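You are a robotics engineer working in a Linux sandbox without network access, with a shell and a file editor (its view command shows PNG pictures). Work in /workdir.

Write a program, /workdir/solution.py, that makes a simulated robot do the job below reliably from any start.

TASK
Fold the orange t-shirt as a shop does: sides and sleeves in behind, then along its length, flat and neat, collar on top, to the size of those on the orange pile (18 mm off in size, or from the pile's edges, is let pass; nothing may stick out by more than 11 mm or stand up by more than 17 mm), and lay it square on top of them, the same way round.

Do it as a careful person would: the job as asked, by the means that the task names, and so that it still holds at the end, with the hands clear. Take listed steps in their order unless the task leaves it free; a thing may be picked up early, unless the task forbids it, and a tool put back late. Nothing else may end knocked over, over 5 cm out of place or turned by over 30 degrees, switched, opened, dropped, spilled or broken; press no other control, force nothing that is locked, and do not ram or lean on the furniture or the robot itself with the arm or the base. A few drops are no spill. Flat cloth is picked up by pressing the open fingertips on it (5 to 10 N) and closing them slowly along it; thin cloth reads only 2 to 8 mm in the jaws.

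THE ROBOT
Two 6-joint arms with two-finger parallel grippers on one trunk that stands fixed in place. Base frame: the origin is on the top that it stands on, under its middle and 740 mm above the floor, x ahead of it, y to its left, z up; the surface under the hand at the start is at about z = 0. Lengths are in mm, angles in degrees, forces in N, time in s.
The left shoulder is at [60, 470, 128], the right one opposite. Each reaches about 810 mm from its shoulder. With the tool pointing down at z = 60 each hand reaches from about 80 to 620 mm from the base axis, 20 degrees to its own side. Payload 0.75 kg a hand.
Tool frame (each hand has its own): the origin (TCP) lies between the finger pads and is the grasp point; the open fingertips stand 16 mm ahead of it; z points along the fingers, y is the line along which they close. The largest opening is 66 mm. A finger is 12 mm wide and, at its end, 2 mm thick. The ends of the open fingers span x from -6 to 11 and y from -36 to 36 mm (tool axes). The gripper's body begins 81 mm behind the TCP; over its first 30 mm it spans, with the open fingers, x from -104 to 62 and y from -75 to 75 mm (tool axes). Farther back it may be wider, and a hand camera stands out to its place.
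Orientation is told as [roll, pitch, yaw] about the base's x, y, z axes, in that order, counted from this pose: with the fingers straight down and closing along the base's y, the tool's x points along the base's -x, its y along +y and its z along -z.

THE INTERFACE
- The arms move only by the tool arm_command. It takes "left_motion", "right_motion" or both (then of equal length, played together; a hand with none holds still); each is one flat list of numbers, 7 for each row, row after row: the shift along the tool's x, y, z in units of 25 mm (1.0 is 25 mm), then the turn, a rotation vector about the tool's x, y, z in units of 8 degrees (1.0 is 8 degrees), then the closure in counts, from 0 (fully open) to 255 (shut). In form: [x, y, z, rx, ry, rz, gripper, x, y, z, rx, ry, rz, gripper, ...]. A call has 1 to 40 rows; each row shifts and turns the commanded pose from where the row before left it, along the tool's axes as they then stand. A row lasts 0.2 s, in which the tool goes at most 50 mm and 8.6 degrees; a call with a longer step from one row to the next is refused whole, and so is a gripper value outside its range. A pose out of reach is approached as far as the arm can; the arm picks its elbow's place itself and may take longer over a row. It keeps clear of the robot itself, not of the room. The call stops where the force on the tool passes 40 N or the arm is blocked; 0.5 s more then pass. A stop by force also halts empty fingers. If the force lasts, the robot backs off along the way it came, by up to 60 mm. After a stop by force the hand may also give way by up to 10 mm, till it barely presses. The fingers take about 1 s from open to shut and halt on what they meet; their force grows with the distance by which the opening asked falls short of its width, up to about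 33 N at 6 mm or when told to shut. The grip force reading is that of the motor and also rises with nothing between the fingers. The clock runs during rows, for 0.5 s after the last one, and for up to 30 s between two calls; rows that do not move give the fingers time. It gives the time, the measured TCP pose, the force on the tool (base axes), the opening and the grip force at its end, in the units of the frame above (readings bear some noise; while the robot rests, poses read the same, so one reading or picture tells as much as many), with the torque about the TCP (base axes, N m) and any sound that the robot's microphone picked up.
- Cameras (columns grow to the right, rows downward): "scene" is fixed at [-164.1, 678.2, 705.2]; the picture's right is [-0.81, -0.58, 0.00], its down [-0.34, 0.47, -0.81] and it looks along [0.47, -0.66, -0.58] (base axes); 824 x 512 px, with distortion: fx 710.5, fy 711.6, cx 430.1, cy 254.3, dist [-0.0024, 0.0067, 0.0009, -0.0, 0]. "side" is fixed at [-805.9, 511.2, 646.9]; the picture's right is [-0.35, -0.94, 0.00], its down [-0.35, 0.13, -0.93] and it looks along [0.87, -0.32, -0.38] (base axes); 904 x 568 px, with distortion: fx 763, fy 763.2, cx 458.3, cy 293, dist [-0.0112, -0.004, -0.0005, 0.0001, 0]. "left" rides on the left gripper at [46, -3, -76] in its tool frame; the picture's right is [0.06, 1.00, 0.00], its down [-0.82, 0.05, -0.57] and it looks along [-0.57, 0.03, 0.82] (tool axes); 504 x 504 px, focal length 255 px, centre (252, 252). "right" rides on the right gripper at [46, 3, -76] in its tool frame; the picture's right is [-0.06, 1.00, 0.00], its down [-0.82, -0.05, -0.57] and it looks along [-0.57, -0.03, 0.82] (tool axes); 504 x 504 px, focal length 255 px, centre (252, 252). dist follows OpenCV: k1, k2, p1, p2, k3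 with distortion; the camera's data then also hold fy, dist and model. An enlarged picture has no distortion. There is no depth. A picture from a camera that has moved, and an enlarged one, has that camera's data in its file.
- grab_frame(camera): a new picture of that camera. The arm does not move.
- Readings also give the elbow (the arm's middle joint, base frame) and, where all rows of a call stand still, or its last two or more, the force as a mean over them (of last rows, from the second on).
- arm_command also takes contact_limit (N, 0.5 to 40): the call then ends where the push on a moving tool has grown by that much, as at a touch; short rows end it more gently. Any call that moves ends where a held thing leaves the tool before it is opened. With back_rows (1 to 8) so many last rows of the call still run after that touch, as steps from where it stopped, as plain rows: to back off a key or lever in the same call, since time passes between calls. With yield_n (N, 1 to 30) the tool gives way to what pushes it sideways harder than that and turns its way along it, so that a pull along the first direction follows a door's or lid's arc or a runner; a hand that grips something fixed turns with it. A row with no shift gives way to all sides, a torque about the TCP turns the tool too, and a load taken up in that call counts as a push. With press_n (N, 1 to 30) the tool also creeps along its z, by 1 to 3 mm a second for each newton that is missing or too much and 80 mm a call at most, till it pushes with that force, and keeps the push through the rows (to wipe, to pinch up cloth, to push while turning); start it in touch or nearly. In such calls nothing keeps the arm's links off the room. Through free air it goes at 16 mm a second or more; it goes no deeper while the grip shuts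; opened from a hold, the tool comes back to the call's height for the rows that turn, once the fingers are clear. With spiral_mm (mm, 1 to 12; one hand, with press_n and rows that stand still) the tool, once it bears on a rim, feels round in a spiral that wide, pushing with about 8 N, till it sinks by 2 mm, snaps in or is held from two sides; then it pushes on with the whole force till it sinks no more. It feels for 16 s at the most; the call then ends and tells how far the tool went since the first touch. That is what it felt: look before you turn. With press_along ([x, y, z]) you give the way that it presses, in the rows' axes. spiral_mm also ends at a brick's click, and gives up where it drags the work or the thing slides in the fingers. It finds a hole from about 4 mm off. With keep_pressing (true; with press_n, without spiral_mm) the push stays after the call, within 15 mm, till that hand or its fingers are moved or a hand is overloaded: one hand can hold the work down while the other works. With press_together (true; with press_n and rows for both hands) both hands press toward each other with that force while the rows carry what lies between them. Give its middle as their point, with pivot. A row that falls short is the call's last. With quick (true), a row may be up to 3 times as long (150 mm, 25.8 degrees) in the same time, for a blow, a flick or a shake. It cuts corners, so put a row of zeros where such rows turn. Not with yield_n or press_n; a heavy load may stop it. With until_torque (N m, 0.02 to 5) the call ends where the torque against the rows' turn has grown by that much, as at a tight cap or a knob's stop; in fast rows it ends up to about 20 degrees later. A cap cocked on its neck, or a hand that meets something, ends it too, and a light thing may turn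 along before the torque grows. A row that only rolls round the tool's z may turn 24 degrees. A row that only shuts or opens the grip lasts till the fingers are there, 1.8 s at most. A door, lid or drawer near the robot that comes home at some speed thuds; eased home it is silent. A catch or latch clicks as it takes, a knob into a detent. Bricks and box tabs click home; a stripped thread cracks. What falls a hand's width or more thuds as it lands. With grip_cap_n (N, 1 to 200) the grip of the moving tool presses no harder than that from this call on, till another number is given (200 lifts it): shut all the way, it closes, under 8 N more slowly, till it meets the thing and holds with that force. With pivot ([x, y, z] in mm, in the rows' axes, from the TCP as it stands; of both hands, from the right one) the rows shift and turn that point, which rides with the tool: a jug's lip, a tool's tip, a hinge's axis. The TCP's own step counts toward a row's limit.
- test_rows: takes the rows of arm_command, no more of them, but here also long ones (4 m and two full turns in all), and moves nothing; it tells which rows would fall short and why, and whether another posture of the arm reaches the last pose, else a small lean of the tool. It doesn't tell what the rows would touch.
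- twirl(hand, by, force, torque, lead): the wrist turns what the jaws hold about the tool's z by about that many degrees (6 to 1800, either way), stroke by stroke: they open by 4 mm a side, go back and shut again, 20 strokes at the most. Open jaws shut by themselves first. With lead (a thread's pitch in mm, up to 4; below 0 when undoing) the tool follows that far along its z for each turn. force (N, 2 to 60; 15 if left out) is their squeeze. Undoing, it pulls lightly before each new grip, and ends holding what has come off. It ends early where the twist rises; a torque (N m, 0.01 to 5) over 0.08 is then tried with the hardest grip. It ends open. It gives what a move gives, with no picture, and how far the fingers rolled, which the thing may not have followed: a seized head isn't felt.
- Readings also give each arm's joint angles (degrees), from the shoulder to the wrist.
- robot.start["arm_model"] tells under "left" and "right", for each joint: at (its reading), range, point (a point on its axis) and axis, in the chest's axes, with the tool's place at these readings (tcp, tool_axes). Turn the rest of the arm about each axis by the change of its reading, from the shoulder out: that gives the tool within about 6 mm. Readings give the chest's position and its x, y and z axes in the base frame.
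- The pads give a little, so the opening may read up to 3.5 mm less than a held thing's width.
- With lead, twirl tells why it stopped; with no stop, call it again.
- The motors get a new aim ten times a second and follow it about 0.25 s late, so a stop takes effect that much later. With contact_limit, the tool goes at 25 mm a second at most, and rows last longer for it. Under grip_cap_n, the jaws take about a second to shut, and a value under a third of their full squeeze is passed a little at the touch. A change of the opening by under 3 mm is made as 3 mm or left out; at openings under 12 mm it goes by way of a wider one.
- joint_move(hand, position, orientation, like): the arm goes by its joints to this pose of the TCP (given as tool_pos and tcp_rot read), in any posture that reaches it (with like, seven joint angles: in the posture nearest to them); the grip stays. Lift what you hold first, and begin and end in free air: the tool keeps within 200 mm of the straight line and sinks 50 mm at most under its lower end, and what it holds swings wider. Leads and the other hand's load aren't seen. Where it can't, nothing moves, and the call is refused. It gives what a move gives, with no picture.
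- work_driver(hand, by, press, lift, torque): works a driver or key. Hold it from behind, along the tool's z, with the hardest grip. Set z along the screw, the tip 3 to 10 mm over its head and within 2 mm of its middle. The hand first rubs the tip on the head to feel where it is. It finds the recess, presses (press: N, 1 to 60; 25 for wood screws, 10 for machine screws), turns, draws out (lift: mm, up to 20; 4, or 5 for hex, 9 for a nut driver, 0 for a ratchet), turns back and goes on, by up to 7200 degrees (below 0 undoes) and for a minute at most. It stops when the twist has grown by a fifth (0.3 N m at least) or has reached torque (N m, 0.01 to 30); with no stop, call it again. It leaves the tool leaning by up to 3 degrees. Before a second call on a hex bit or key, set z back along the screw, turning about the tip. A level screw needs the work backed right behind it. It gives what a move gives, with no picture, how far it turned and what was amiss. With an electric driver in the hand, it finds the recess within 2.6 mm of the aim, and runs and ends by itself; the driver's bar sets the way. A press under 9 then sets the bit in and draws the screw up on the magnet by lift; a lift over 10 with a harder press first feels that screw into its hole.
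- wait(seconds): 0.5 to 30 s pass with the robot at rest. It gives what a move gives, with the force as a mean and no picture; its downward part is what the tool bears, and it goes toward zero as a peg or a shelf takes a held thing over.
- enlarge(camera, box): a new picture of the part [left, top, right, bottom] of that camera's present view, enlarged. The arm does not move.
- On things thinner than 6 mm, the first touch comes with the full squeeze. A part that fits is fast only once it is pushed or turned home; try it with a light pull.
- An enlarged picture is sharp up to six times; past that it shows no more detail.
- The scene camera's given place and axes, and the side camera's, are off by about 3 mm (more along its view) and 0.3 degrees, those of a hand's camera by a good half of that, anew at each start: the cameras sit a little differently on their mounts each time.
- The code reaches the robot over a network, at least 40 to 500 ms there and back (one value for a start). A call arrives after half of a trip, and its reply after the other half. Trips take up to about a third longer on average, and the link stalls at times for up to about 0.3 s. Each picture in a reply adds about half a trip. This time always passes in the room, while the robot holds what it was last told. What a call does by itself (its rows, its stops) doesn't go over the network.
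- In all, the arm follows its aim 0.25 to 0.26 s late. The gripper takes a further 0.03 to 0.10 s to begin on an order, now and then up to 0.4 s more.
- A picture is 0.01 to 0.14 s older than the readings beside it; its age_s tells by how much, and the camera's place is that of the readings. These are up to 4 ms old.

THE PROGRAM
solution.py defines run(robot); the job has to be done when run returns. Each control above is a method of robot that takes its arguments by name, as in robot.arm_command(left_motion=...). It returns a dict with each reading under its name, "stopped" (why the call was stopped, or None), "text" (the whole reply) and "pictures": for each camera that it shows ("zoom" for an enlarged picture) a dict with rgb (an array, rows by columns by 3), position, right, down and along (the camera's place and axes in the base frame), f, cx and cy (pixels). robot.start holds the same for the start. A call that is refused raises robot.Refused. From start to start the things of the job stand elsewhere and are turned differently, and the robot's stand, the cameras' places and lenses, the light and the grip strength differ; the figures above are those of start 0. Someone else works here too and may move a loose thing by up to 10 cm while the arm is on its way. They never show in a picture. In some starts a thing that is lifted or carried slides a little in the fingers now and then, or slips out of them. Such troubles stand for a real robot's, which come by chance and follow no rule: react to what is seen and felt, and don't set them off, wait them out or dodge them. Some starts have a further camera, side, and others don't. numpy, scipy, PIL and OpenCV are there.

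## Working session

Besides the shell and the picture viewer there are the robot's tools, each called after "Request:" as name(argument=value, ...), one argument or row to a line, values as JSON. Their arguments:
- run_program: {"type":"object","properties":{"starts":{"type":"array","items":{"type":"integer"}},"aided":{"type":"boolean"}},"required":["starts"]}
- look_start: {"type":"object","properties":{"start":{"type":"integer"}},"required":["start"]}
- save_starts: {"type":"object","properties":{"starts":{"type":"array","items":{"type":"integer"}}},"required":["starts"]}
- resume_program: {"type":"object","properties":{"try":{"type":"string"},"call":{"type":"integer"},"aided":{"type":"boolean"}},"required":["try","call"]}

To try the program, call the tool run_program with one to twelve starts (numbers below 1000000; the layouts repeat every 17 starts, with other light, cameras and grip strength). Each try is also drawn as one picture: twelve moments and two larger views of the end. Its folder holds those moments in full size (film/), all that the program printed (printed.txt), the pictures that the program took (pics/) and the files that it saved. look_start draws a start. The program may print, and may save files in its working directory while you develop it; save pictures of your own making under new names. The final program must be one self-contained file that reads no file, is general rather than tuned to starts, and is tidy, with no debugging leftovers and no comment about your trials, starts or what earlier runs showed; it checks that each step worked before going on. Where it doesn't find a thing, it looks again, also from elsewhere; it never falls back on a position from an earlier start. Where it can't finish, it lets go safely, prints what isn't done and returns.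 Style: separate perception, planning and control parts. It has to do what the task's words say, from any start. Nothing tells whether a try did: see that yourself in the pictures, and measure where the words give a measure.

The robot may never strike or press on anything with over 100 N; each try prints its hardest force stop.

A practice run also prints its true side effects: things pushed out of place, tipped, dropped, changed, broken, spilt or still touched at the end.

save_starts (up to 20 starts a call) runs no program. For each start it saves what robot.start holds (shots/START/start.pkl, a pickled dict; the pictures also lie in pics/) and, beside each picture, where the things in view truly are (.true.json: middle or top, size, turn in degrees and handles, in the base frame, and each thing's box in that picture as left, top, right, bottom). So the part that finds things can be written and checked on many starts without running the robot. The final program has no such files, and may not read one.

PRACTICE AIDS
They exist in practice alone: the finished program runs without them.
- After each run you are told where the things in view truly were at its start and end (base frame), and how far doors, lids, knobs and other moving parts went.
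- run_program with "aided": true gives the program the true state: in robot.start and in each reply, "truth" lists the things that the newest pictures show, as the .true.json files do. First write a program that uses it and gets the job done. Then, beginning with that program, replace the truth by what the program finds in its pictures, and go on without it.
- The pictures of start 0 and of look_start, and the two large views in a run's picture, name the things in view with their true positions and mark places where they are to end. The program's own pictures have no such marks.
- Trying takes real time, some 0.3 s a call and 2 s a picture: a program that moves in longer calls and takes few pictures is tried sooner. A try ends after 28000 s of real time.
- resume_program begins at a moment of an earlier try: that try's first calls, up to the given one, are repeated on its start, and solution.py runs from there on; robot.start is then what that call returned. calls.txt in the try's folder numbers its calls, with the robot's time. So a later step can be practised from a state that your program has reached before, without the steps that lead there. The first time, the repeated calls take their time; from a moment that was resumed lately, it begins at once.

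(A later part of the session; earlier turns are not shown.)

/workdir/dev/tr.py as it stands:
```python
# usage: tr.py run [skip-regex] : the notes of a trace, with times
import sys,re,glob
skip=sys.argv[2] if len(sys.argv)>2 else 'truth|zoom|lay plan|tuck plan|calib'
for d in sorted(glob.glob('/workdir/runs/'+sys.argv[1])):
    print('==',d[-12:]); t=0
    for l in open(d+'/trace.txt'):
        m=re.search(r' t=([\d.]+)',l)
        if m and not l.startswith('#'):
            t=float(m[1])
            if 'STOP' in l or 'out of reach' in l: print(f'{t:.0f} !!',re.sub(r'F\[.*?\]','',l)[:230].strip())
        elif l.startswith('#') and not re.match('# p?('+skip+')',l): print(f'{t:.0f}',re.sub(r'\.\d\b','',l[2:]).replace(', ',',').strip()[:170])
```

```bash
cd /workdir; cat src/80_job.py; cat dev/e6.py; cat dev/tb.sh dev/build.sh
```

```text
# =============================================================================
# The job
# =============================================================================

WHOLE_TABLE = at_height(np.mgrid[-20:800:80, -600:601:80].reshape(2, -1).T, 0.0)
MOST_TROUBLES = 14
MOST_SPREADING_COST, MOST_FOLDING_COST = 150.0, 80.0


class Job:
    """The steps of the job, each checked before the next."""

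    def __init__(self, robot):
        self.rig = Rig(robot)
        self.hands = Handler(self.rig)
        self.reach = Reach()
        self.random = np.random.default_rng(1)
        self.site = self.top = None
        self.pile = self.mark = None         # where the pile is now, and the print that shows on top of it
        self.found = None                    # the same when the pile was first seen
        self.home = None                     # where the pile is to end
        self.missed = []                     # places where a pinch caught nothing
        self.troubles = 0
        self.leniency = 1.0                  # by which the limits for a good fold widen as folds are rejected
        self.loaded = False                  # whether the shirt has been laid on the pile

    def may_go_on(self, time_needed=0.0):
        return self.rig.reading["time_s"] + time_needed < V['time'] and self.troubles < MOST_TROUBLES

    # ----- looking -----

    def survey(self):
        """Calibrate, and find the table, the pile and the shirt."""
        rig, used, views = self.rig, {hand: [] for hand in HANDS}, []
        fixed = [View(name, picture, rig.calibration) for name, picture in rig.robot.start["pictures"].items() if name not in HANDS]
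        for _ in range(3):
            views += self.hands.look_at(WHOLE_TABLE, 3, used=used)
            cloth = cloth_in_view(views)[0]
            if len(cloth) < 100:
                continue
            close = self.hands.look_at(spots_around(cloth, 25.0, 30.0, 35.0), 3, used=used)
            views += close
            agreement = calibrate(rig.calibration, views[-14:] + fixed)
            trace("calib", 100 * agreement); rig.robot.extra['cal'] = rig.calibration.values
            self.found = find_pile(views[-12:]) if agreement > 0.5 else None
            if self.found:
                self.pile, self.mark = self.found
                self.site = Site(find_table(views), self.pile, self.reach)
                self.top = TopView(close, pile=self.pile)
                trace("pile", self.pile.centre, bearing(self.pile.ahead), self.pile.local(self.mark.centre), self.mark.height); rig.robot.extra['pile'] = vars(self.pile)
                return
        raise Trouble("the shirt and the pile were not found")

    def print_on_pile(self, views):
        """The print that was last seen on top of the pile, as these views show it; None if they don't."""
        mark = find_print(views, self.mark.centre, self.mark.height)
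        alike = mark and abs(mark.height - self.mark.height) < 14.0 and abs(mark.offset_from(self.mark)[1]) < 35.0
        return mark if alike else None

    def move_pile(self, pile):
        self.pile, self.mark = pile, self.mark.moved_like(self.pile, pile)

    def locate_pile(self, expected):
        """Look for the pile where it is expected; returns whether it was seen."""
        self.move_pile(expected)
        used, views = {hand: [] for hand in HANDS}, []
        for margin in (150.0, 200.0, 260.0):
            views += self.hands.look_at(spots_around([self.mark.centre], margin, self.mark.height), 2, used=used)
            mark = self.print_on_pile(views)
            if mark:
                self.move_pile(self.pile.moved_like(self.mark, mark))
                trace("pileat", self.pile.centre, bearing(self.pile.ahead), mark.height, len(views)); truth()
                return True
        trace("pile unseen")
        return False

    def inspect(self, places, tag, z=3.0):
        """Look at the shirt, which should be at these places, till all its outline is seen."""
        used = {hand: [] for hand in HANDS}
        views = self.hands.look_at(spots_around(places, 70.0, 0.0, 55.0), 2, used=used)
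        mark = self.print_on_pile(views)
        if mark and mark.offset_from(self.mark)[0] > 20.0:
            self.locate_pile(self.pile.moved_like(self.mark, mark))
            self.site = Site(self.site.table, self.pile, self.reach)
        for _ in range(3):
            self.top = TopView(views, z=z, pile=self.pile)
            unseen = self.top.unseen_rim() if self.top.shows_cloth() else WHOLE_TABLE
            if len(unseen) < 40:
                break
            views += self.hands.look_at(spots_around(unseen, 130.0), 1, used=used)
        trace("inspect", tag, len(views)); truth(); DEV_zoom(self, tag)

    def recover(self, trouble, places):
        """Put down what is held after a step has failed, and look at the shirt anew."""
        trace("trouble", trouble)
        self.troubles += 1
        lifted = any(self.rig.tip(hand)[2] > 70.0 for hand in self.hands.holding)
        self.missed += [self.rig.tip(hand) for hand in self.hands.empty()]
        self.hands.put_down()
        self.inspect(spots_around([MIDDLE], 250.0) if lifted or not len(places) else places, "trouble")

    def doubt(self, points):
        """A cost for pinching again where a pinch has caught nothing."""
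        return 12.0 * sum(norm(points - place).min() < 35.0 for place in self.missed)

    # ----- spreading -----

    def pinch_alone(self, hand, pinch, top=None):
        options = pinch.options(hand, self.pile)
        if not options:
            raise Trouble("the cloth is out of reach")
        _, tilt, spin = (part[0] for part in options[0])
        point = pinch.point if top is None else fingers_fit(top, pinch.point[:2], spin + 90.0, Touch.opening, 24.0)
        axes = leaned(tilt, spin)
        self.hands.pinch({hand: (point - TIP * axes[:, 2], axes)})

    def pinch_a_corner(self):
        """Pinch a corner of the cloth that stands well out, or else its part on the pile; returns the hand that has it."""
        options = [(-300.0, Pinch(at_height(corner, PILE_HEIGHT + 3.0), 0.0, 90.0), None)
                   for corner in [*self.pile.corners(-45.0), self.pile.centre]]
        if self.loaded:
            self.loaded, self.mark = False, self.found[1].moved_like(self.found[0], self.pile)
        elif self.top.shows_cloth():
            options += [(score - 15 * self.site.crowding(pinch.point[None], 45.0, 25.0), pinch, self.top)
                        for score, pinch in corner_pinches(self.top)]
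        _, hand, pinch, top = max(
            ((score - 10 * self.doubt(pinch.point[None]) - 6 * pinch.cost(hand, self.pile) - self.random.uniform(0, 25), hand, pinch, top)
             for score, pinch, top in options for hand in HANDS), key=lambda option: option[0])
        self.pinch_alone(hand, pinch, top)
        return hand

    def draw_out(self, hand):
        """Let the cloth hang from one hand, draw it out on the table and pinch its far end with the other."""
        line, other = self.site.for_drawing_out(hand), OTHER[hand]
        self.hands.carry(plan_drawing_out(hand, *self.hands.start_of(hand), line, self.pile), 48.0)
        used = {other: []}
        for margin in (90.0, 200.0):
            views = self.hands.look_at(spots_around(line.point(np.arange(0, 200, 40.0), 0.0), margin), hands=[other], used=used)
            top = TopView(views, pile=self.pile)
            trace("tail", len(views)); truth()
            if top.shows_cloth(2000.0):
                self.pinch_alone(other, tail_pinch(top, self.rig.tip(hand)), top)
                return norm(self.rig.tip("left") - self.rig.tip("right"))
        raise Trouble("the cloth's end isn't seen")

    def shake_out(self):
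        """Find two far corners of the cloth by letting it hang, and lay it out by them."""
        hand = self.pinch_a_corner()
        span = self.draw_out(hand)
        for wanted in (505.0, 440.0):
            trace("span", span)
            if span > wanted:
                break
            self.hands.let_go([hand])
            self.rig.travel({hand: parked(hand)})
            hand = OTHER[hand]
            span = self.draw_out(hand)
        frame = self.site.for_shaking_out(span)
        trace("shake", span, frame.centre, bearing(frame.ahead))
        self.hands.carry(plan_shaking_out({hand: self.hands.start_of(hand) for hand in HANDS}, span, frame, self.site), 45.0)
        self.hands.let_go(HANDS)
        self.inspect(np.vstack([frame.point(-depth, np.linspace(-1, 1, 9) * (span / 2 - 0.4 * depth)) for depth in (0, 100, 200, 300)]), "shake")

    def lay_out(self, grasps, tried):
        """Lay the shirt out by the best of these grasps, less readily by one that was tried; returns whether one was feasible."""
        options = []
        for (onward, grasp), hand in itertools.product(grasps, HANDS):
            goal, cost = self.site.placements.best(self.site.laying_cost(grasp.hold, hand))
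            cost += self.site.grasp_cost(grasp, hand) + self.doubt(grasp.points)
            options.append((cost + onward + 35.0 * sum(done.hold is grasp.hold for done in tried), grasp, hand, goal))
        trace("options", [(round(min(o[0], 999)), o[1].hold is BY_HEM, o[2][0]) for o in options])
        for cost, grasp, hand, goal in sorted(options, key=lambda option: option[0])[:4]:
            paths = plan_lay_in_frame(grasp, hand, goal, self.pile) if cost < MOST_SPREADING_COST else None
            if paths:
                kind = 'hem' if grasp.hold is BY_HEM else 'sleeve'
                trace("lay", kind, hand, grasp.points, goal.centre, bearing(goal.ahead))
                tried.append(grasp)
                self.hands.lay(paths, grasp.hold, goal)
                self.inspect(goal.point(*np.vstack([PATTERN.points[::10], 0.5 * PATTERN.points[::20]]).T), kind)
                return True
        return False

    # ----- folding -----

    def fold_first_side(self, flat):
        """Fold one side of the flat shirt in behind; returns the strip to expect and that side, or None if the arms can't."""
        site, options = self.site, []
        for grasp, hand in itertools.product([side_grasp(self.top, flat, side) for side in (1, -1)], HANDS):
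            cost = site.grasp_cost(grasp, hand) + self.doubt(grasp.points)
            if cost < MOST_FOLDING_COST:
                goal, laying = site.for_first_fold(grasp.hold, hand)
                tucking = site.tucking_cost(grasp.hold, hand)[site.placements.distance(flat).argmin()] + IMPOSSIBLE * (not site.suits_waist(flat))
                options += [(cost + laying, grasp, hand, goal), (cost + tucking, grasp, hand, flat)]
        trace("first options", [(round(min(o[0], 999)), int(o[1].hold.way[1]), o[2][0], o[3] is flat) for o in options])
        for cost, grasp, hand, goal in sorted(options, key=lambda option: option[0])[:3]:
            paths = (plan_tuck if goal is flat else plan_lay_in_frame)(grasp, hand, goal, self.pile) if cost < MOST_FOLDING_COST else None
            if paths:
                trace("first", goal is flat, hand, grasp.hold.way[1], grasp.points, goal.centre, bearing(goal.ahead))
                self.hands.lay(paths, grasp.hold, goal)
                self.inspect(goal.point(*PATTERN.points[::10].T), "first", 6.0)
                return goal, int(grasp.hold.way[1])
        return None

    def fold_second_side(self, expected, done):
        """Fold the other side in behind, to suit the first; returns the strip, or None if a fold is amiss."""
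        for _ in range(3):
            strip = measure_half_folded(self.top, expected, done, self.leniency)
            if strip is None:
                return None
            grasp = side_grasp(self.top, strip, -done)
            hands = sorted(HANDS, key=lambda hand: self.site.grasp_cost(grasp, hand))
            paths = plan_tuck(grasp, hands[0], strip, self.pile) or plan_tuck(grasp, hands[1], strip, self.pile)
            if paths is None:
                return None
            try:
                trace("second", hands[0], grasp.points, strip.centre, bearing(strip.ahead))
                self.hands.lay(paths, grasp.hold, strip)
            except Trouble as trouble:
                self.recover(trouble, strip.point(*PATTERN.points[::10].T))
                continue
            self.inspect(strip.covering(), "strip", 9.0)
            return measure_strip(self.top, strip, self.leniency)
        return None

    def make_strip(self, spoilt):
        """Spread the shirt, from scratch if it is spoilt, and fold both its sides in behind; returns the strip that is left."""
        tried = []
        while self.may_go_on():
            try:
                seen = Sighting(self.top, bool(tried) and tried[-1].face_up) if self.top.shows_cloth() and not spoilt else None
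                trace("seen", *(["collar" * bool(seen.collar), "hem" * bool(seen.hem), seen.hem and seen.hem.width, "up" * seen.face_up, "flat" * bool(seen.flat)] if seen else []))
                folded = seen and seen.flat and self.fold_first_side(seen.flat)
                if folded:
                    spoilt = True
                    strip = self.fold_second_side(*folded)
                    if strip:
                        return strip
                    self.leniency += 0.2
                elif not (seen and self.lay_out(spreading_grasps(seen), tried)):
                    self.shake_out()
                    spoilt, tried = False, []
            except Trouble as trouble:
                self.recover(trouble, self.top.places())
        raise Trouble("the shirt could not be spread and folded")

    # ----- stacking -----

    def fetch_pile(self, strip):
        """Slide the pile to where both hands reach over it."""
        seen = self.locate_pile(self.pile)
        self.home = self.home or home_between(self.found[0], self.pile)
        if not seen:
            raise Trouble("the pile isn't seen")
        grasp, room = waist_grasp(self.top, strip), replace(strip, length=strip.length + 20.0, width=strip.width + 30.0)
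        goals = Site(self.site.table, self.pile, self.reach).stagings_beside(room)
        goal = next((goal for goal in goals if plan_stacking(grasp, self.site.on_left, strip, goal)), None)
        if goal is None:
            raise Trouble("the hands can't carry the shirt to the pile")
        for _ in range(3):
            plan = plan_drag(self.pile, goal, PILE_HEIGHT - 1.0) if self.pile.offset_from(goal)[0] > 25.0 else None
            if plan is None:
                return
            self.hands.drag(*plan)
            if not self.locate_pile(goal):
                raise Trouble("the pile isn't seen")

    def return_pile(self):
        """Push the pile back to where it belongs; returns whether it is there."""
        for count in range(6):
            near_enough = self.pile.offset_from(self.home)[0] < min(14.0 + 5.0 * count, 30.0)
            plan = None if near_enough else plan_push(self.site, self.pile, self.home)
            if plan is None:
                break
            hand, path, shift = plan
            try:
                self.hands.push(hand, path)
            except Trouble:
                self.hands.put_down()
                shift = shift / 2
            self.locate_pile(replace(self.pile, centre=self.pile.centre + shift))
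            DEV_look(self, 'back')
        trace("home", *self.pile.offset_from(self.home))
        return (np.abs(self.pile.offset_from(self.home)) < [35.0, 25.0]).all()

    def stack(self, strip):
        """Fold the strip along its length as it is laid on the pile."""
        while strip and self.troubles < MOST_TROUBLES:
            grasp = waist_grasp(self.top, strip)
            paths = plan_stacking(grasp, self.site.on_left, strip, self.pile)
            if paths is None:
                raise Trouble("the hands can't carry the shirt to the pile")
            try:
                trace("stack", grasp.points, strip.centre, bearing(strip.ahead), self.pile.centre, bearing(self.pile.ahead))
                self.hands.lay(paths, BY_WAIST, self.pile)
                self.loaded = True
                return
            except Trouble as trouble:
                self.recover(trouble, strip.covering())
                strip = measure_strip(self.top, strip, self.leniency)
        raise Trouble("the shirt came undone on its way to the pile")

    def check_packet(self):
        """Look at the folded shirt on the pile, again if it seems amiss; raises Trouble if it is."""
        used, views = {hand: [] for hand in HANDS}, []
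        for margin in (170.0, 220.0):
            views += self.hands.look_at(spots_around([self.pile.centre], margin, LOADED_HEIGHT), 3, used=used)
            mark = find_print(views, self.pile.centre, LOADED_HEIGHT)
            self.mark = mark or self.mark
            fault = packet_fault(views, mark, self.pile)
            trace("packet", len(views), fault, *([self.pile.local(mark.centre), mark.offset_from(self.pile)[1], mark.height] if mark else [])); truth(); DEV_look(self, 'stacked')
            if fault is None:
                return
        raise Trouble(fault)

    def attempt(self, again):
        """Fold the shirt and lay it on the pile; returns what went wrong, or None."""
        try:
            if again:
                self.site = Site(self.site.table, self.pile, self.reach)
                self.inspect(spots_around([MIDDLE], 250.0), "again")
            strip = self.make_strip(spoilt=again)
            self.fetch_pile(strip)
            self.stack(strip)
            self.check_packet()
        except Trouble as trouble:
            trace("failed", trouble)
            self.troubles += 1
            self.hands.put_down()
            return str(trouble)
        return None

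    def run(self):
        """Do the job; returns what is left undone."""
        self.survey()
        for count in itertools.count():
            fault = self.attempt(again=count > 0)
            in_place = self.home is None or self.return_pile()
            if fault is None or not self.may_go_on(V['redo']):
                break
        self.rig.travel({hand: parked(hand) for hand in HANDS})
        return [words for words in (fault, None if in_place else "the pile isn't back in its place") if words]

BASE=dict(time=480.,redo=300.,over_tol=16.)
def DEV_zoom(job,tag,centre=None,half=300.):
    if tag not in('first','strip','stacked','back'): return
    rig=job.rig
    if centre is None: P=job.top.grid.points()[job.top.mask]; centre=(P.min(0)+P.max(0))/2
    for name,pic in rig.robot.start['pictures'].items():
        if name in HANDS: continue
        v=View(name,pic,rig.calibration); px=v.project(np.vstack([at_height(centre+heading(np.arange(0,360,30.))*half,z) for z in(0.,70.)])); H,W=v.rgb.shape[:2]
        lo,hi=np.maximum(px.min(0),0),np.minimum(px.max(0),[W,H])
        if (hi-lo>40).all():
            try: rig.zoom(name,[*lo,*hi])
            except Exception as e: trace('zoom refused',e)
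    trace('zoomed',tag); truth()
def DEV_look(job,tag): DEV_zoom(job,tag,job.pile.centre,185.)
def DEV_apply(V):
    global STRIP_WIDTH,TAPER,WAIST_ALLOWANCE
    STRIP_WIDTH,TAPER=V.get('strip',(STRIP_WIDTH,TAPER)); WAIST_ALLOWANCE=V.get('waist_end',WAIST_ALLOWANCE)
    object.__setattr__(BY_WAIST,'grips',pair(V.get('waist',BY_WAIST.grips[0,0]),STRIP_WIDTH/2-V.get('waist_in',46.)))
    for side,h in BY_SIDE.items(): object.__setattr__(h,'grips',np.array([on_crease(203.0, side), on_crease(-230.0, side)]))
    for name,holds in dict(hem=[BY_HEM],side=BY_SIDE.values(),waist_touch=[BY_WAIST],sleeve=[BY_SLEEVES]).items():
        for h in holds: object.__setattr__(h,'touch',replace(h.touch,**V.get(name,{})))
def experiment(rec):
    global trace, truth, V
    trace=rec.note
    def truth():
        for t in rec.truth or []:
            if t['name']=='orange t-shirt': rec.note('truth',np.array(t['own_corners']+[t['neck']]),100*t['lies_open'],t['top_z'])
            elif t['name'].startswith('folded'): rec.note('ptruth',np.array(t['centre']),t['yaw']+90)
    key=round(float(np.sum(np.array(rec.start['pictures']['scene']['position'])*[1,7,31])),1)
    V={**BASE,**VARIANTS.get(key,{})}; trace(VARIANTS.get(key))
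    DEV_apply(V); job=Job(rec)
    try: print('left undone',job.run())
    except Trouble as t: trace('gave up',t); print('gave up',t); job.hands.put_down()
#!/bin/bash
cd /workdir; dev/build.sh dev/rec.py dev/base.py ${S:-dev/s5.py} dev/e7.py dev/t_common.py /tmp/t.py
#!/bin/bash
cd /workdir; cat src/*.py "$@" > solution.py; python3 -c "
import ast;ast.parse(open('solution.py').read())"; date
```

```bash
cd /workdir; export OMP_NUM_THREADS=1; ls runs | tail -30; Z=2 python3 dev/packets.py 256 stacked 021_start34 021_start27 021_start40 021_start46 021_start48 021_start24; python3 -c "
from PIL import Image; print(Image.open('/tmp/a.png').size)"; cat dev/packets.py; ls runs/021_start48 runs/021_start48/film
```

```text
014_start9
015_start5
016_start5
017_start5
018_start5
019_start0
019_start1
019_start10
019_start11
019_start14
019_start15
019_start2
019_start3
019_start4
019_start6
019_start7
019_start9
020_start5
021_start24
021_start27
021_start34
021_start35
021_start37
021_start39
021_start40
021_start42
021_start46
021_start47
021_start48
021_start50
(1548, 1290)
# usage: packets.py px tags run-globs : top view and the enlarged pictures at these tags
exec(open('/workdir/dev/tops.py').read().split("if __name__")[0])
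px=int(sys.argv[1]); tags=sys.argv[2].split(','); rows=[]
for run in [r.split('/')[-1] for p in sys.argv[3:] for r in sorted(glob.glob('/workdir/runs/'+p),key=lambda r:int(r.split('start')[1]))]:
    L,X=loadlog(run); c=Calibration(L[0][2]); c.values=X.get('cal',c.values); views=[]; zooms=[]; truth={}; m=4; n=0
    for name,k,o in L[1:]:
        n+=name!='note'
        if name=='grab_frame': views.append(View(k['camera'],list(o['pictures'].values())[0],c)); zooms=[]
        if name=='enlarge': zooms.append(o['pictures']['zoom']['rgb'])
        if name in('grab_frame','enlarge'):
            for t in o.get('truth') or []: truth[t['name'][:3]+str(t['centre'][2]>20 or t['name'][0]=='o')]=t
        if name=='note' and o.startswith(('inspect','pileat')): m=int(o.split()[-1])
        if name=='note' and o.startswith('zoomed') and o.split()[1] in tags:
            tag=o.split()[1]; t=truth['oraTrue']; final=tag not in('first','strip'); p=truth.get('folTrue')
            if final: B=Box(np.array(p['centre'][:2]),heading(p['yaw']+90.),244.,215.); size=340.
            else: H=np.array(t['own_corners'][:2]).mean(0)[:2]; N=np.array(t['neck'][:2]); B=Box((H+N)/2+7*unit(N-H),unit(N-H),484.,215.); size=560.
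            g=Grid((-size/2,-size/2),(size/2,size/2),size/px); P=at_height(B.point(*np.moveaxis(g.points(),-1,0)),52. if final else 8.)
            best=np.zeros(g.shape); im=np.zeros(g.shape+(3,),'u1')
            V_=views[-m:]; sc=[]
            for v in V_:
                q=v.project(P).astype('f4'); ok=cv2.remap(usable_pixels(v,None).astype('f4'),q,None,1)>0.9; s=v.position-at_height(B.centre,50.); w=ok*(ok.mean()**3*(s[2]/norm(s))**3+1e-6)
                im[w>best]=cv2.remap(v.rgb,q,None,cv2.INTER_CUBIC)[w>best]; best=np.maximum(best,w)
            im=np.clip(im*(215/np.percentile(im[...,0],85)),0,255).astype('u1')[:px,:px].copy()
            cv2.polylines(im,[g.to_pixels(B.local(B.corners())).round().astype(np.int32)],True,(0,255,255),1)
            for q,col in zip(t['own_corners']+[t['neck']],[(0,0,255)]*2+[(0,200,0)]*2+[(255,0,255)]): cv2.circle(im,tuple(g.to_pixels(B.local(np.array(q))).round().astype(int).tolist()),3,col,-1)
            row=[label(im,f"{run.split('start')[1]} {n} {tag} z{t['top_z']}")]
            for z in (zooms+[im*0]*2)[:int(os.environ.get('Z',2))]:
                f=px/max(z.shape[:2]); z=cv2.resize(z,None,fx=f,fy=f,interpolation=cv2.INTER_AREA); row.append(np.clip(z*(215/max(np.percentile(z[...,0],85),1)),0,255).astype('u1'))
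            rows+=row
k=int(os.environ.get('Z',2))+1; show(rows,1560//(px+2)//k*k)
runs/021_start48:
calls.txt
film
film.png
log.pkl
pics
printed.txt
solution.py
trace.txt

runs/021_start48/film:
00_0s.png
01_28s.png
02_50s.png
03_77s.png
04_103s.png
05_144s.png
06_176s.png
07_233s.png
08_291s.png
09_364s.png
10_427s.png
11_506s.png
```

```bash
cd /workdir; for s in 40 46 48 24; do echo == $s; python3 dev/tr.py 021_start$s 'zoomed|inspect' | awk '/stack /{f=1} f' | cut -c1-190; done; cat dev/rec.py
```

```text
== 40
417 stack [[201,-71,0],[293,-16,0]] [249,-46] 120 [492,154] 155
427 pinched right [-3,-2,-4] 6 [8,7] 11 left [3,2,-1] 6 [-22,-13] 10
435 placed right [558,64,62] [-5,1,1] [22,37] -3 left [598,160,62] [0,6,1] [-0,-27] -4
462 over [[-15,-8,-6,2,-9,-15,-20,-19,-12,-25,-25],[-25,-2,0,1,0,-2,-2,-4,-5,-7,-7],[-25,-10,18,15,11,7,3,-1,-5,-8,-19],[-25,2,1,0,1,2,2,7,13,8,-25]]
462 packet 6 the shirt sticks out over the pile [-1,0] 9 66
462 truth [[421,146,67],[446,286,50],[439,163,58],[481,163,51],[390,191,43]] 29 83
462 truth [[421,146,67],[446,286,50],[439,163,58],[481,163,51],[390,191,43]] 29 83
475 over [[-15,-8,-6,2,-10,-15,-20,-20,-14,-25,-25],[-25,-3,-3,-3,-1,-2,-3,-5,-7,-11,-11],[-25,-10,15,9,10,5,3,-2,-6,-8,-19],[-25,2,1,0,1,1,2,7,13,8,-25]]
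475 packet 12 None [-1,0] -1 67
475 truth [[421,146,67],[446,286,50],[439,163,58],[481,163,51],[390,191,43]] 29 83
475 ptruth [495,152,31] 157
475 ptruth [486,161,10] 155
475 truth [[421,146,67],[446,286,50],[439,163,58],[481,163,51],[390,191,43]] 29 83
475 ptruth [495,152,31] 157
475 ptruth [486,161,10] 155
475 push plan [90,-225] 136 right [42,-105]
482 !! 221 arm_command rows=8 t=481.8 real=2 {} r:[476.9, 11.9, 18.1]  g66.0 STOP stopped in row 4 (right hand): the force on the tool passed its limit at 40 N (the readings are from after t
491 pileat [491,154] 163 67 4
491 truth [[421,146,67],[446,286,50],[439,163,58],[481,163,51],[390,191,43]] 29 83
491 ptruth [495,152,31] 157
491 ptruth [486,161,10] 155
491 truth [[421,146,67],[446,286,50],[439,163,58],[481,163,51],[390,191,43]] 29 83
491 ptruth [495,152,31] 157
491 ptruth [486,161,10] 155
491 push plan [59,-236] 147 right [53,-95]
497 !! 235 arm_command rows=8 t=497.4 real=2 {} r:[509.7, 23.0, 16.9]  g65.8 STOP stopped in row 5 (right hand): the force on the tool passed its limit at 40 N (the readings are from after t
508 pileat [492,153] 162 65 4
508 truth [[421,146,67],[446,286,50],[439,163,58],[481,163,51],[390,191,43]] 29 83
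508 ptruth [495,152,31] 157
508 ptruth [486,161,10] 155
508 truth [[421,146,67],[446,286,50],[439,163,58],[481,163,51],[390,191,43]] 29 83
508 ptruth [495,152,31] 157
508 ptruth [486,161,10] 155
508 push plan [62,-236] 147 right [54,-95]
515 !! 249 arm_command rows=8 t=515.4 real=7 {} r:[514.1, 27.6, 17.5]  g65.6 STOP stopped in row 6 (right hand): the force on the tool passed its limit at 40 N (the readings are from after t
525 pileat [492,154] 169 66 4
525 truth [[421,146,67],[446,286,50],[439,163,58],[481,163,51],[390,191,43]] 29 83
525 ptruth [495,152,31] 157
525 ptruth [486,161,10] 155
525 truth [[421,146,67],[446,286,50],[439,163,58],[481,163,51],[390,191,43]] 29 83
525 ptruth [495,152,31] 157
525 ptruth [486,161,10] 155
525 push plan [34,-241] 163 right [37,-86]
532 !! 263 arm_command rows=8 t=532.4 real=2 {} r:[516.1, 15.6, 16.6]  g66.0 STOP stopped in row 5 (right hand): the force on the tool passed its limit at 40 N (the readings are from after t
541 pileat [491,155] 162 70 4
541 truth [[421,146,67],[446,286,50],[439,163,58],[481,163,51],[390,191,43]] 29 83
541 ptruth [495,152,31] 157
541 ptruth [486,161,10] 155
541 truth [[421,146,67],[446,286,50],[439,163,58],[481,163,51],[390,191,43]] 29 83
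541 ptruth [495,152,31] 157
541 ptruth [486,161,10] 155
541 push plan [61,-233] 146 right [54,-94]
548 !! 277 arm_command rows=8 t=548.0 real=5 {} r:[512.2, 25.6, 16.9]  g65.6 STOP stopped in row 5 (right hand): the force on the tool passed its limit at 40 N (the readings are from after t
558 pileat [492,153] 165 66 4
558 truth [[421,146,67],[446,286,50],[439,163,58],[481,163,51],[390,191,43]] 29 83
558 ptruth [495,152,31] 157
558 ptruth [486,161,10] 155
558 truth [[421,146,67],[446,286,50],[439,163,58],[481,163,51],[390,191,43]] 29 83
558 ptruth [495,152,31] 157
558 ptruth [486,161,10] 155
558 push plan [51,-238] 149 right [50,-97]
566 !! 291 arm_command rows=8 t=566.1 real=16 {} r:[502.1, 84.7, 15.7]  g66.0 STOP stopped in row 8 (right hand): the force on the tool passed its limit at 40 N (the readings are from after 
577 pileat [472,214] 157 64 4
577 truth [[401,212,67],[433,351,50],[419,227,59],[462,225,51],[372,259,44]] 30 82
577 ptruth [474,213,31] 154
577 ptruth [463,221,10] 151
577 truth [[401,212,67],[433,351,50],[419,227,59],[462,225,51],[372,259,44]] 30 82
577 ptruth [474,213,31] 154
577 ptruth [463,221,10] 151
577 home 185 2
== 46
508 stack [[183,-82,0],[273,-27,0]] [230,-57] 121 [472,140] 141
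520 pinched right [-2,-2,-4] 7 [2,2] 12 left [4,2,-5] 6 [-32,-9] 11
529 placed right [511,40,59] [-0,0,4] [15,30] 2 left [573,121,61] [4,4,2] [-0,-22] -4
550 over [[-25,-18,-9,3,-6,-12,-25,-7,-5,-13,-25],[-25,-10,-8,-7,-5,-10,-5,-3,-3,-3,-4],[-25,-1,1,2,2,0,-2,-4,-8,-8,-25],[-1,4,1,-3,-3,0,14,1,0,-9,-25]]
550 packet 6 None [-1,3] 0 71
550 truth [[359,175,54],[527,300,11],[438,159,48],[477,181,47],[376,198,43]] 30 83
550 truth [[359,175,54],[527,300,11],[438,159,48],[477,181,47],[376,198,43]] 30 83
550 push plan [287,-147] 258 right [81,-125]
559 !! 224 arm_command rows=10 t=558.9 real=2 {} r:[443.3, -5.2, 16.3]  g66.1 STOP stopped in row 4 (right hand): the force on the tool passed its limit at 40 N (the readings are from after 
571 pileat [474,141] 132 71 4
571 truth [[359,175,54],[527,300,11],[438,159,48],[477,181,47],[376,198,43]] 30 83
571 ptruth [473,138,31] 144
571 ptruth [463,148,10] 141
571 truth [[359,175,54],[527,300,11],[438,159,48],[477,181,47],[376,198,43]] 30 83
571 ptruth [473,138,31] 144
571 ptruth [463,148,10] 141
571 push plan [307,-99] 240 right [122,-79]
580 !! 238 arm_command rows=10 t=580.5 real=48 {} r:[475.9, 54.9, 14.1]  g65.5 STOP stopped in row 8 (right hand): the force on the tool passed its limit at 40 N (the readings are from after
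592 pileat [453,187] 137 70 4
592 truth [[341,225,54],[509,346,11],[420,207,48],[460,228,47],[358,248,43]] 30 81
592 ptruth [455,185,31] 143
592 ptruth [449,190,10] 141
592 truth [[341,225,54],[509,346,11],[420,207,48],[460,228,47],[358,248,43]] 30 81
592 ptruth [455,185,31] 143
592 ptruth [449,190,10] 141
592 push plan [251,-105] 239 left [73,-178]
603 pushed [6,6,7] [0,6,7] [14,16] -2
612 pileat [558,313] 122 70 4
612 truth [[453,369,54],[636,461,10],[528,338,48],[571,353,47],[474,389,43]] 30 81
612 truth [[453,369,54],[636,461,10],[528,338,48],[571,353,47],[474,389,43]] 30 81
612 push plan [221,120] 266 left [107,-65]
621 pushed [5,8,11] [6,17,6] [4,21] 0
629 pileat [562,425] 137 69 4
629 truth [[450,464,54],[622,582,8],[529,445,48],[569,466,47],[467,487,43]] 30 81
629 ptruth [562,420,31] 142
629 ptruth [558,420,10] 141
629 truth [[450,464,54],[622,582,8],[529,445,48],[569,466,47],[467,487,43]] 30 81
629 ptruth [562,420,31] 142
629 ptruth [558,420,10] 141
629 push plan [172,144] inf
629 home 225 -4
== 48
336 stack [[172,-14,0],[269,26,0]] [222,3] 112 [474,101] 111
351 pinched right [-2,-1,-2] 6 [-7,-1] 14 left [5,3,-4] 6 [-24,-10] 13
360 placed right [456,-5,59] [1,1,4] [22,15] -7 left [551,26,59] [7,9,4] [5,-29] -3
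375 over [[-25,-25,-8,-15,-19,-25,-25,-18,-13,-8,-25],[-25,1,3,4,6,8,5,4,2,-2,-6],[-25,-14,-5,-2,-5,-7,-8,-10,-9,-11,-17],[-12,-3,-1,3,8,15,18,17,7,-14,-25]]
375 packet 6 the shirt sticks out over the pile [-3,-3] -2 68
375 truth [[415,163,64],[524,194,53],[472,168,48],[490,141,47],[444,207,44]] 29 77
375 ptruth [481,100,31] 114
375 ptruth [482,112,10] 111
375 truth [[415,163,64],[524,194,53],[472,168,48],[490,141,47],[444,207,44]] 29 77
375 ptruth [481,100,31] 114
375 ptruth [482,112,10] 111
391 over [[-25,-25,-10,-15,-19,-25,-25,-19,-14,-12,-25],[-25,-4,-1,3,3,5,5,4,2,-2,-6],[-25,-14,-5,-2,-5,-7,-9,-10,-10,-12,-18],[-12,-4,-1,3,8,15,18,17,7,-14,-25]]
391 packet 12 the shirt sticks out over the pile [-3,-3] -11 69
391 truth [[415,163,64],[524,194,53],[472,168,48],[490,141,47],[444,207,44]] 29 77
391 truth [[415,163,64],[524,194,53],[472,168,48],[490,141,47],[444,207,44]] 29 77
391 failed the shirt sticks out over the pile
400 push plan [282,-148] 202 right [135,-125]
408 !! 172 arm_command rows=12 t=408.2 real=33 {} r:[480.2, 71.0, 23.3]  g65.5 STOP stopped in row 11 (right hand): the force on the tool passed its limit at 40 N (the readings are from afte
421 pileat [506,208] 121 67 4
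421 truth [[443,267,63],[552,304,52],[502,274,48],[521,248,46],[471,313,43]] 29 76
421 ptruth [513,205,31] 117
421 ptruth [514,210,10] 113
421 truth [[443,267,63],[552,304,52],[502,274,48],[521,248,46],[471,313,43]] 29 76
421 ptruth [513,205,31] 117
421 ptruth [514,210,10] 113
421 push plan [178,-111] 149 right [59,-37]
432 pushed [0,-0,-11] [-3,7,0] [12,49] 0
441 pileat [518,257] 117 67 4
441 truth [[459,321,63],[570,351,52],[518,325,48],[535,297,46],[490,365,43]] 29 76
441 ptruth [523,254,31] 113
441 ptruth [524,258,10] 109
441 truth [[459,321,63],[570,351,52],[518,325,48],[535,297,46],[490,365,43]] 29 76
441 ptruth [523,254,31] 113
441 ptruth [524,258,10] 109
441 push plan [146,-66] 195 right [16,-13]
450 !! 198 arm_command rows=4 t=450.3 real=1 {} r:[499.4, 104.2, 24.6]  g65.5 STOP stopped in row 4 (right hand): the force on the tool passed its limit at 40 N (the readings are from after 
463 pileat [520,257] 122 66 4
463 truth [[459,321,63],[569,352,52],[518,325,48],[536,298,46],[489,365,43]] 29 76
463 ptruth [525,255,31] 114
463 ptruth [526,260,10] 111
463 truth [[459,321,63],[569,352,52],[518,325,48],[536,298,46],[489,365,43]] 29 76
463 ptruth [525,255,31] 114
463 ptruth [526,260,10] 111
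463 push plan [142,-75] 226 left [114,-106]
474 pushed [8,9,6] [8,29,4] [5,21] -0
482 pileat [554,394] 118 68 4
482 truth [[492,457,63],[602,490,52],[551,462,48],[569,435,46],[522,502,43]] 29 75
482 ptruth [559,390,31] 115
482 ptruth [562,395,10] 112
482 truth [[492,457,63],[602,490,52],[551,462,48],[569,435,46],[522,502,43]] 29 75
482 ptruth [559,390,31] 115
482 ptruth [562,395,10] 112
482 push plan [42,28] 232 left [23,-11]
491 pushed [8,9,8] [4,20,6] [-4,8] -0
500 pileat [549,413] 122 67 4
500 truth [[485,472,63],[593,511,52],[544,480,48],[563,454,46],[512,518,43]] 29 75
500 ptruth [554,409,31] 118
500 ptruth [560,410,10] 114
500 truth [[485,472,63],[593,511,52],[544,480,48],[563,454,46],[512,518,43]] 29 75
500 ptruth [554,409,31] 118
500 ptruth [560,410,10] 114
500 push plan [25,32] inf
500 home 41 4
== 24
373 stack [[214,-122,0],[312,-62,0]] [264,-95] 121 [457,168] 150
385 pinched right [-5,-2,-5] 6 [6,3] 14 left [5,3,-3] 4 [-23,-18] 11
393 placed right [509,75,65] [-0,-3,-1] [15,37] -1 left [564,170,62] [1,4,1] [-7,-20] -5
405 over [[-25,-25,-20,-7,-13,-16,-15,-4,-10,-13,-25],[-25,-6,-6,-4,-1,0,0,-1,-3,-7,-8],[-25,-9,14,12,12,10,4,-1,-5,-7,-25],[-25,-5,-2,-1,1,5,13,18,16,-12,-25]]
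405 packet 6 the shirt sticks out over the pile [-9,-2] 6 75
405 truth [[343,173,49],[414,269,49],[428,213,58],[405,185,70],[352,215,45]] 29 82
405 ptruth [453,170,31] 153
405 ptruth [448,176,10] 150
405 truth [[343,173,49],[414,269,49],[428,213,58],[405,185,70],[352,215,45]] 29 82
405 ptruth [453,170,31] 153
405 ptruth [448,176,10] 150
418 over [[-25,-25,-25,-7,-13,-16,-15,-4,-10,-15,-25],[-25,-6,-6,-4,-1,-1,-2,-5,-9,-9,-25],[-25,-9,14,12,12,10,4,-1,-5,-7,-25],[-25,-8,-2,-1,1,0,10,17,15,-12,-25]]
418 packet 12 the shirt sticks out over the pile [-10,-2] 30 75
418 truth [[343,173,49],[414,269,49],[428,213,58],[405,185,70],[352,215,45]] 29 82
418 ptruth [453,170,31] 153
418 ptruth [448,176,10] 150
418 truth [[343,173,49],[414,269,49],[428,213,58],[405,185,70],[352,215,45]] 29 82
418 ptruth [453,170,31] 153
418 ptruth [448,176,10] 150
418 failed the shirt sticks out over the pile
424 push plan [219,-164] inf
424 home 274 -1

# ---- development recorder ----
import pickle as _pickle, time as _time, traceback as _tb
class Recorder:
    def __init__(s,robot):
        s._r=robot; s.start=robot.start; s.Refused=robot.Refused; s.log=[('start',{},s._slim(robot.start))]; s.truth=robot.start.get('truth'); s.f=open('trace.txt','w'); s.t=0; s.t0=_time.time(); s.extra={}
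    def _slim(s,o):
        o=dict(o); o['pictures']={c:{**p,'rgb':cv2.imencode('.png',p['rgb'])[1].tobytes()} for c,p in o.get('pictures',{}).items()}; return o
    def note(s,*a):
        t=' '.join(str(np.round(x,1).tolist()) if isinstance(x,(np.ndarray,float)) else str(x) for x in a); s.f.write(f'# {t}\n'); s.f.flush(); s.log.append(('note',{},t))
    def __getattr__(s,name):
        def call(**k):
            t=_time.time(); o=getattr(s._r,name)(**k); dt=_time.time()-t
            s.log.append((name,k,s._slim(o))); s.truth=o.get('truth') or s.truth
            n=sum(1 for e in s.log if e[0] not in('note','start'))
            if 'left_tool_pos' in o:
                hs=[h for h in HANDS if h+'_motion' in k] or HANDS
                odd=[l for l in o['text'].split('\n') if not l.startswith(('time_s','left_','right_','chest','left joints','right joints'))]
                s.f.write(f"{n} {name} rows={len(k.get(hs[0]+'_motion',[]))//7} t={o['time_s']} real={dt:.0f} { {a:b for a,b in k.items() if 'motion' not in a} } "+' '.join(f"{h[0]}:{o[h+'_tool_pos']} F{o[h+'_wrist_force']} g{o[h+'_finger_gap']}" for h in hs)+(f" STOP {o['stopped']}" if o['stopped'] else '')+(' '+str(odd) if odd else '')+'\n')
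            else: s.f.write(f"{n} {name} {k} real={dt:.0f}\n")
            s.f.flush(); return o
        return call
    def shirt(s):
        return [t for t in s.truth if t['name']=='orange t-shirt'][0]
    def close(s):
        _pickle.dump((s.log,s.extra),open('log.pkl','wb')); print('real',round(_time.time()-s.t0))
def run(robot):
    rec=Recorder(robot)
    try: experiment(rec)
    except Exception: print(_tb.format_exc()[-900:])
    finally: rec.close()
```

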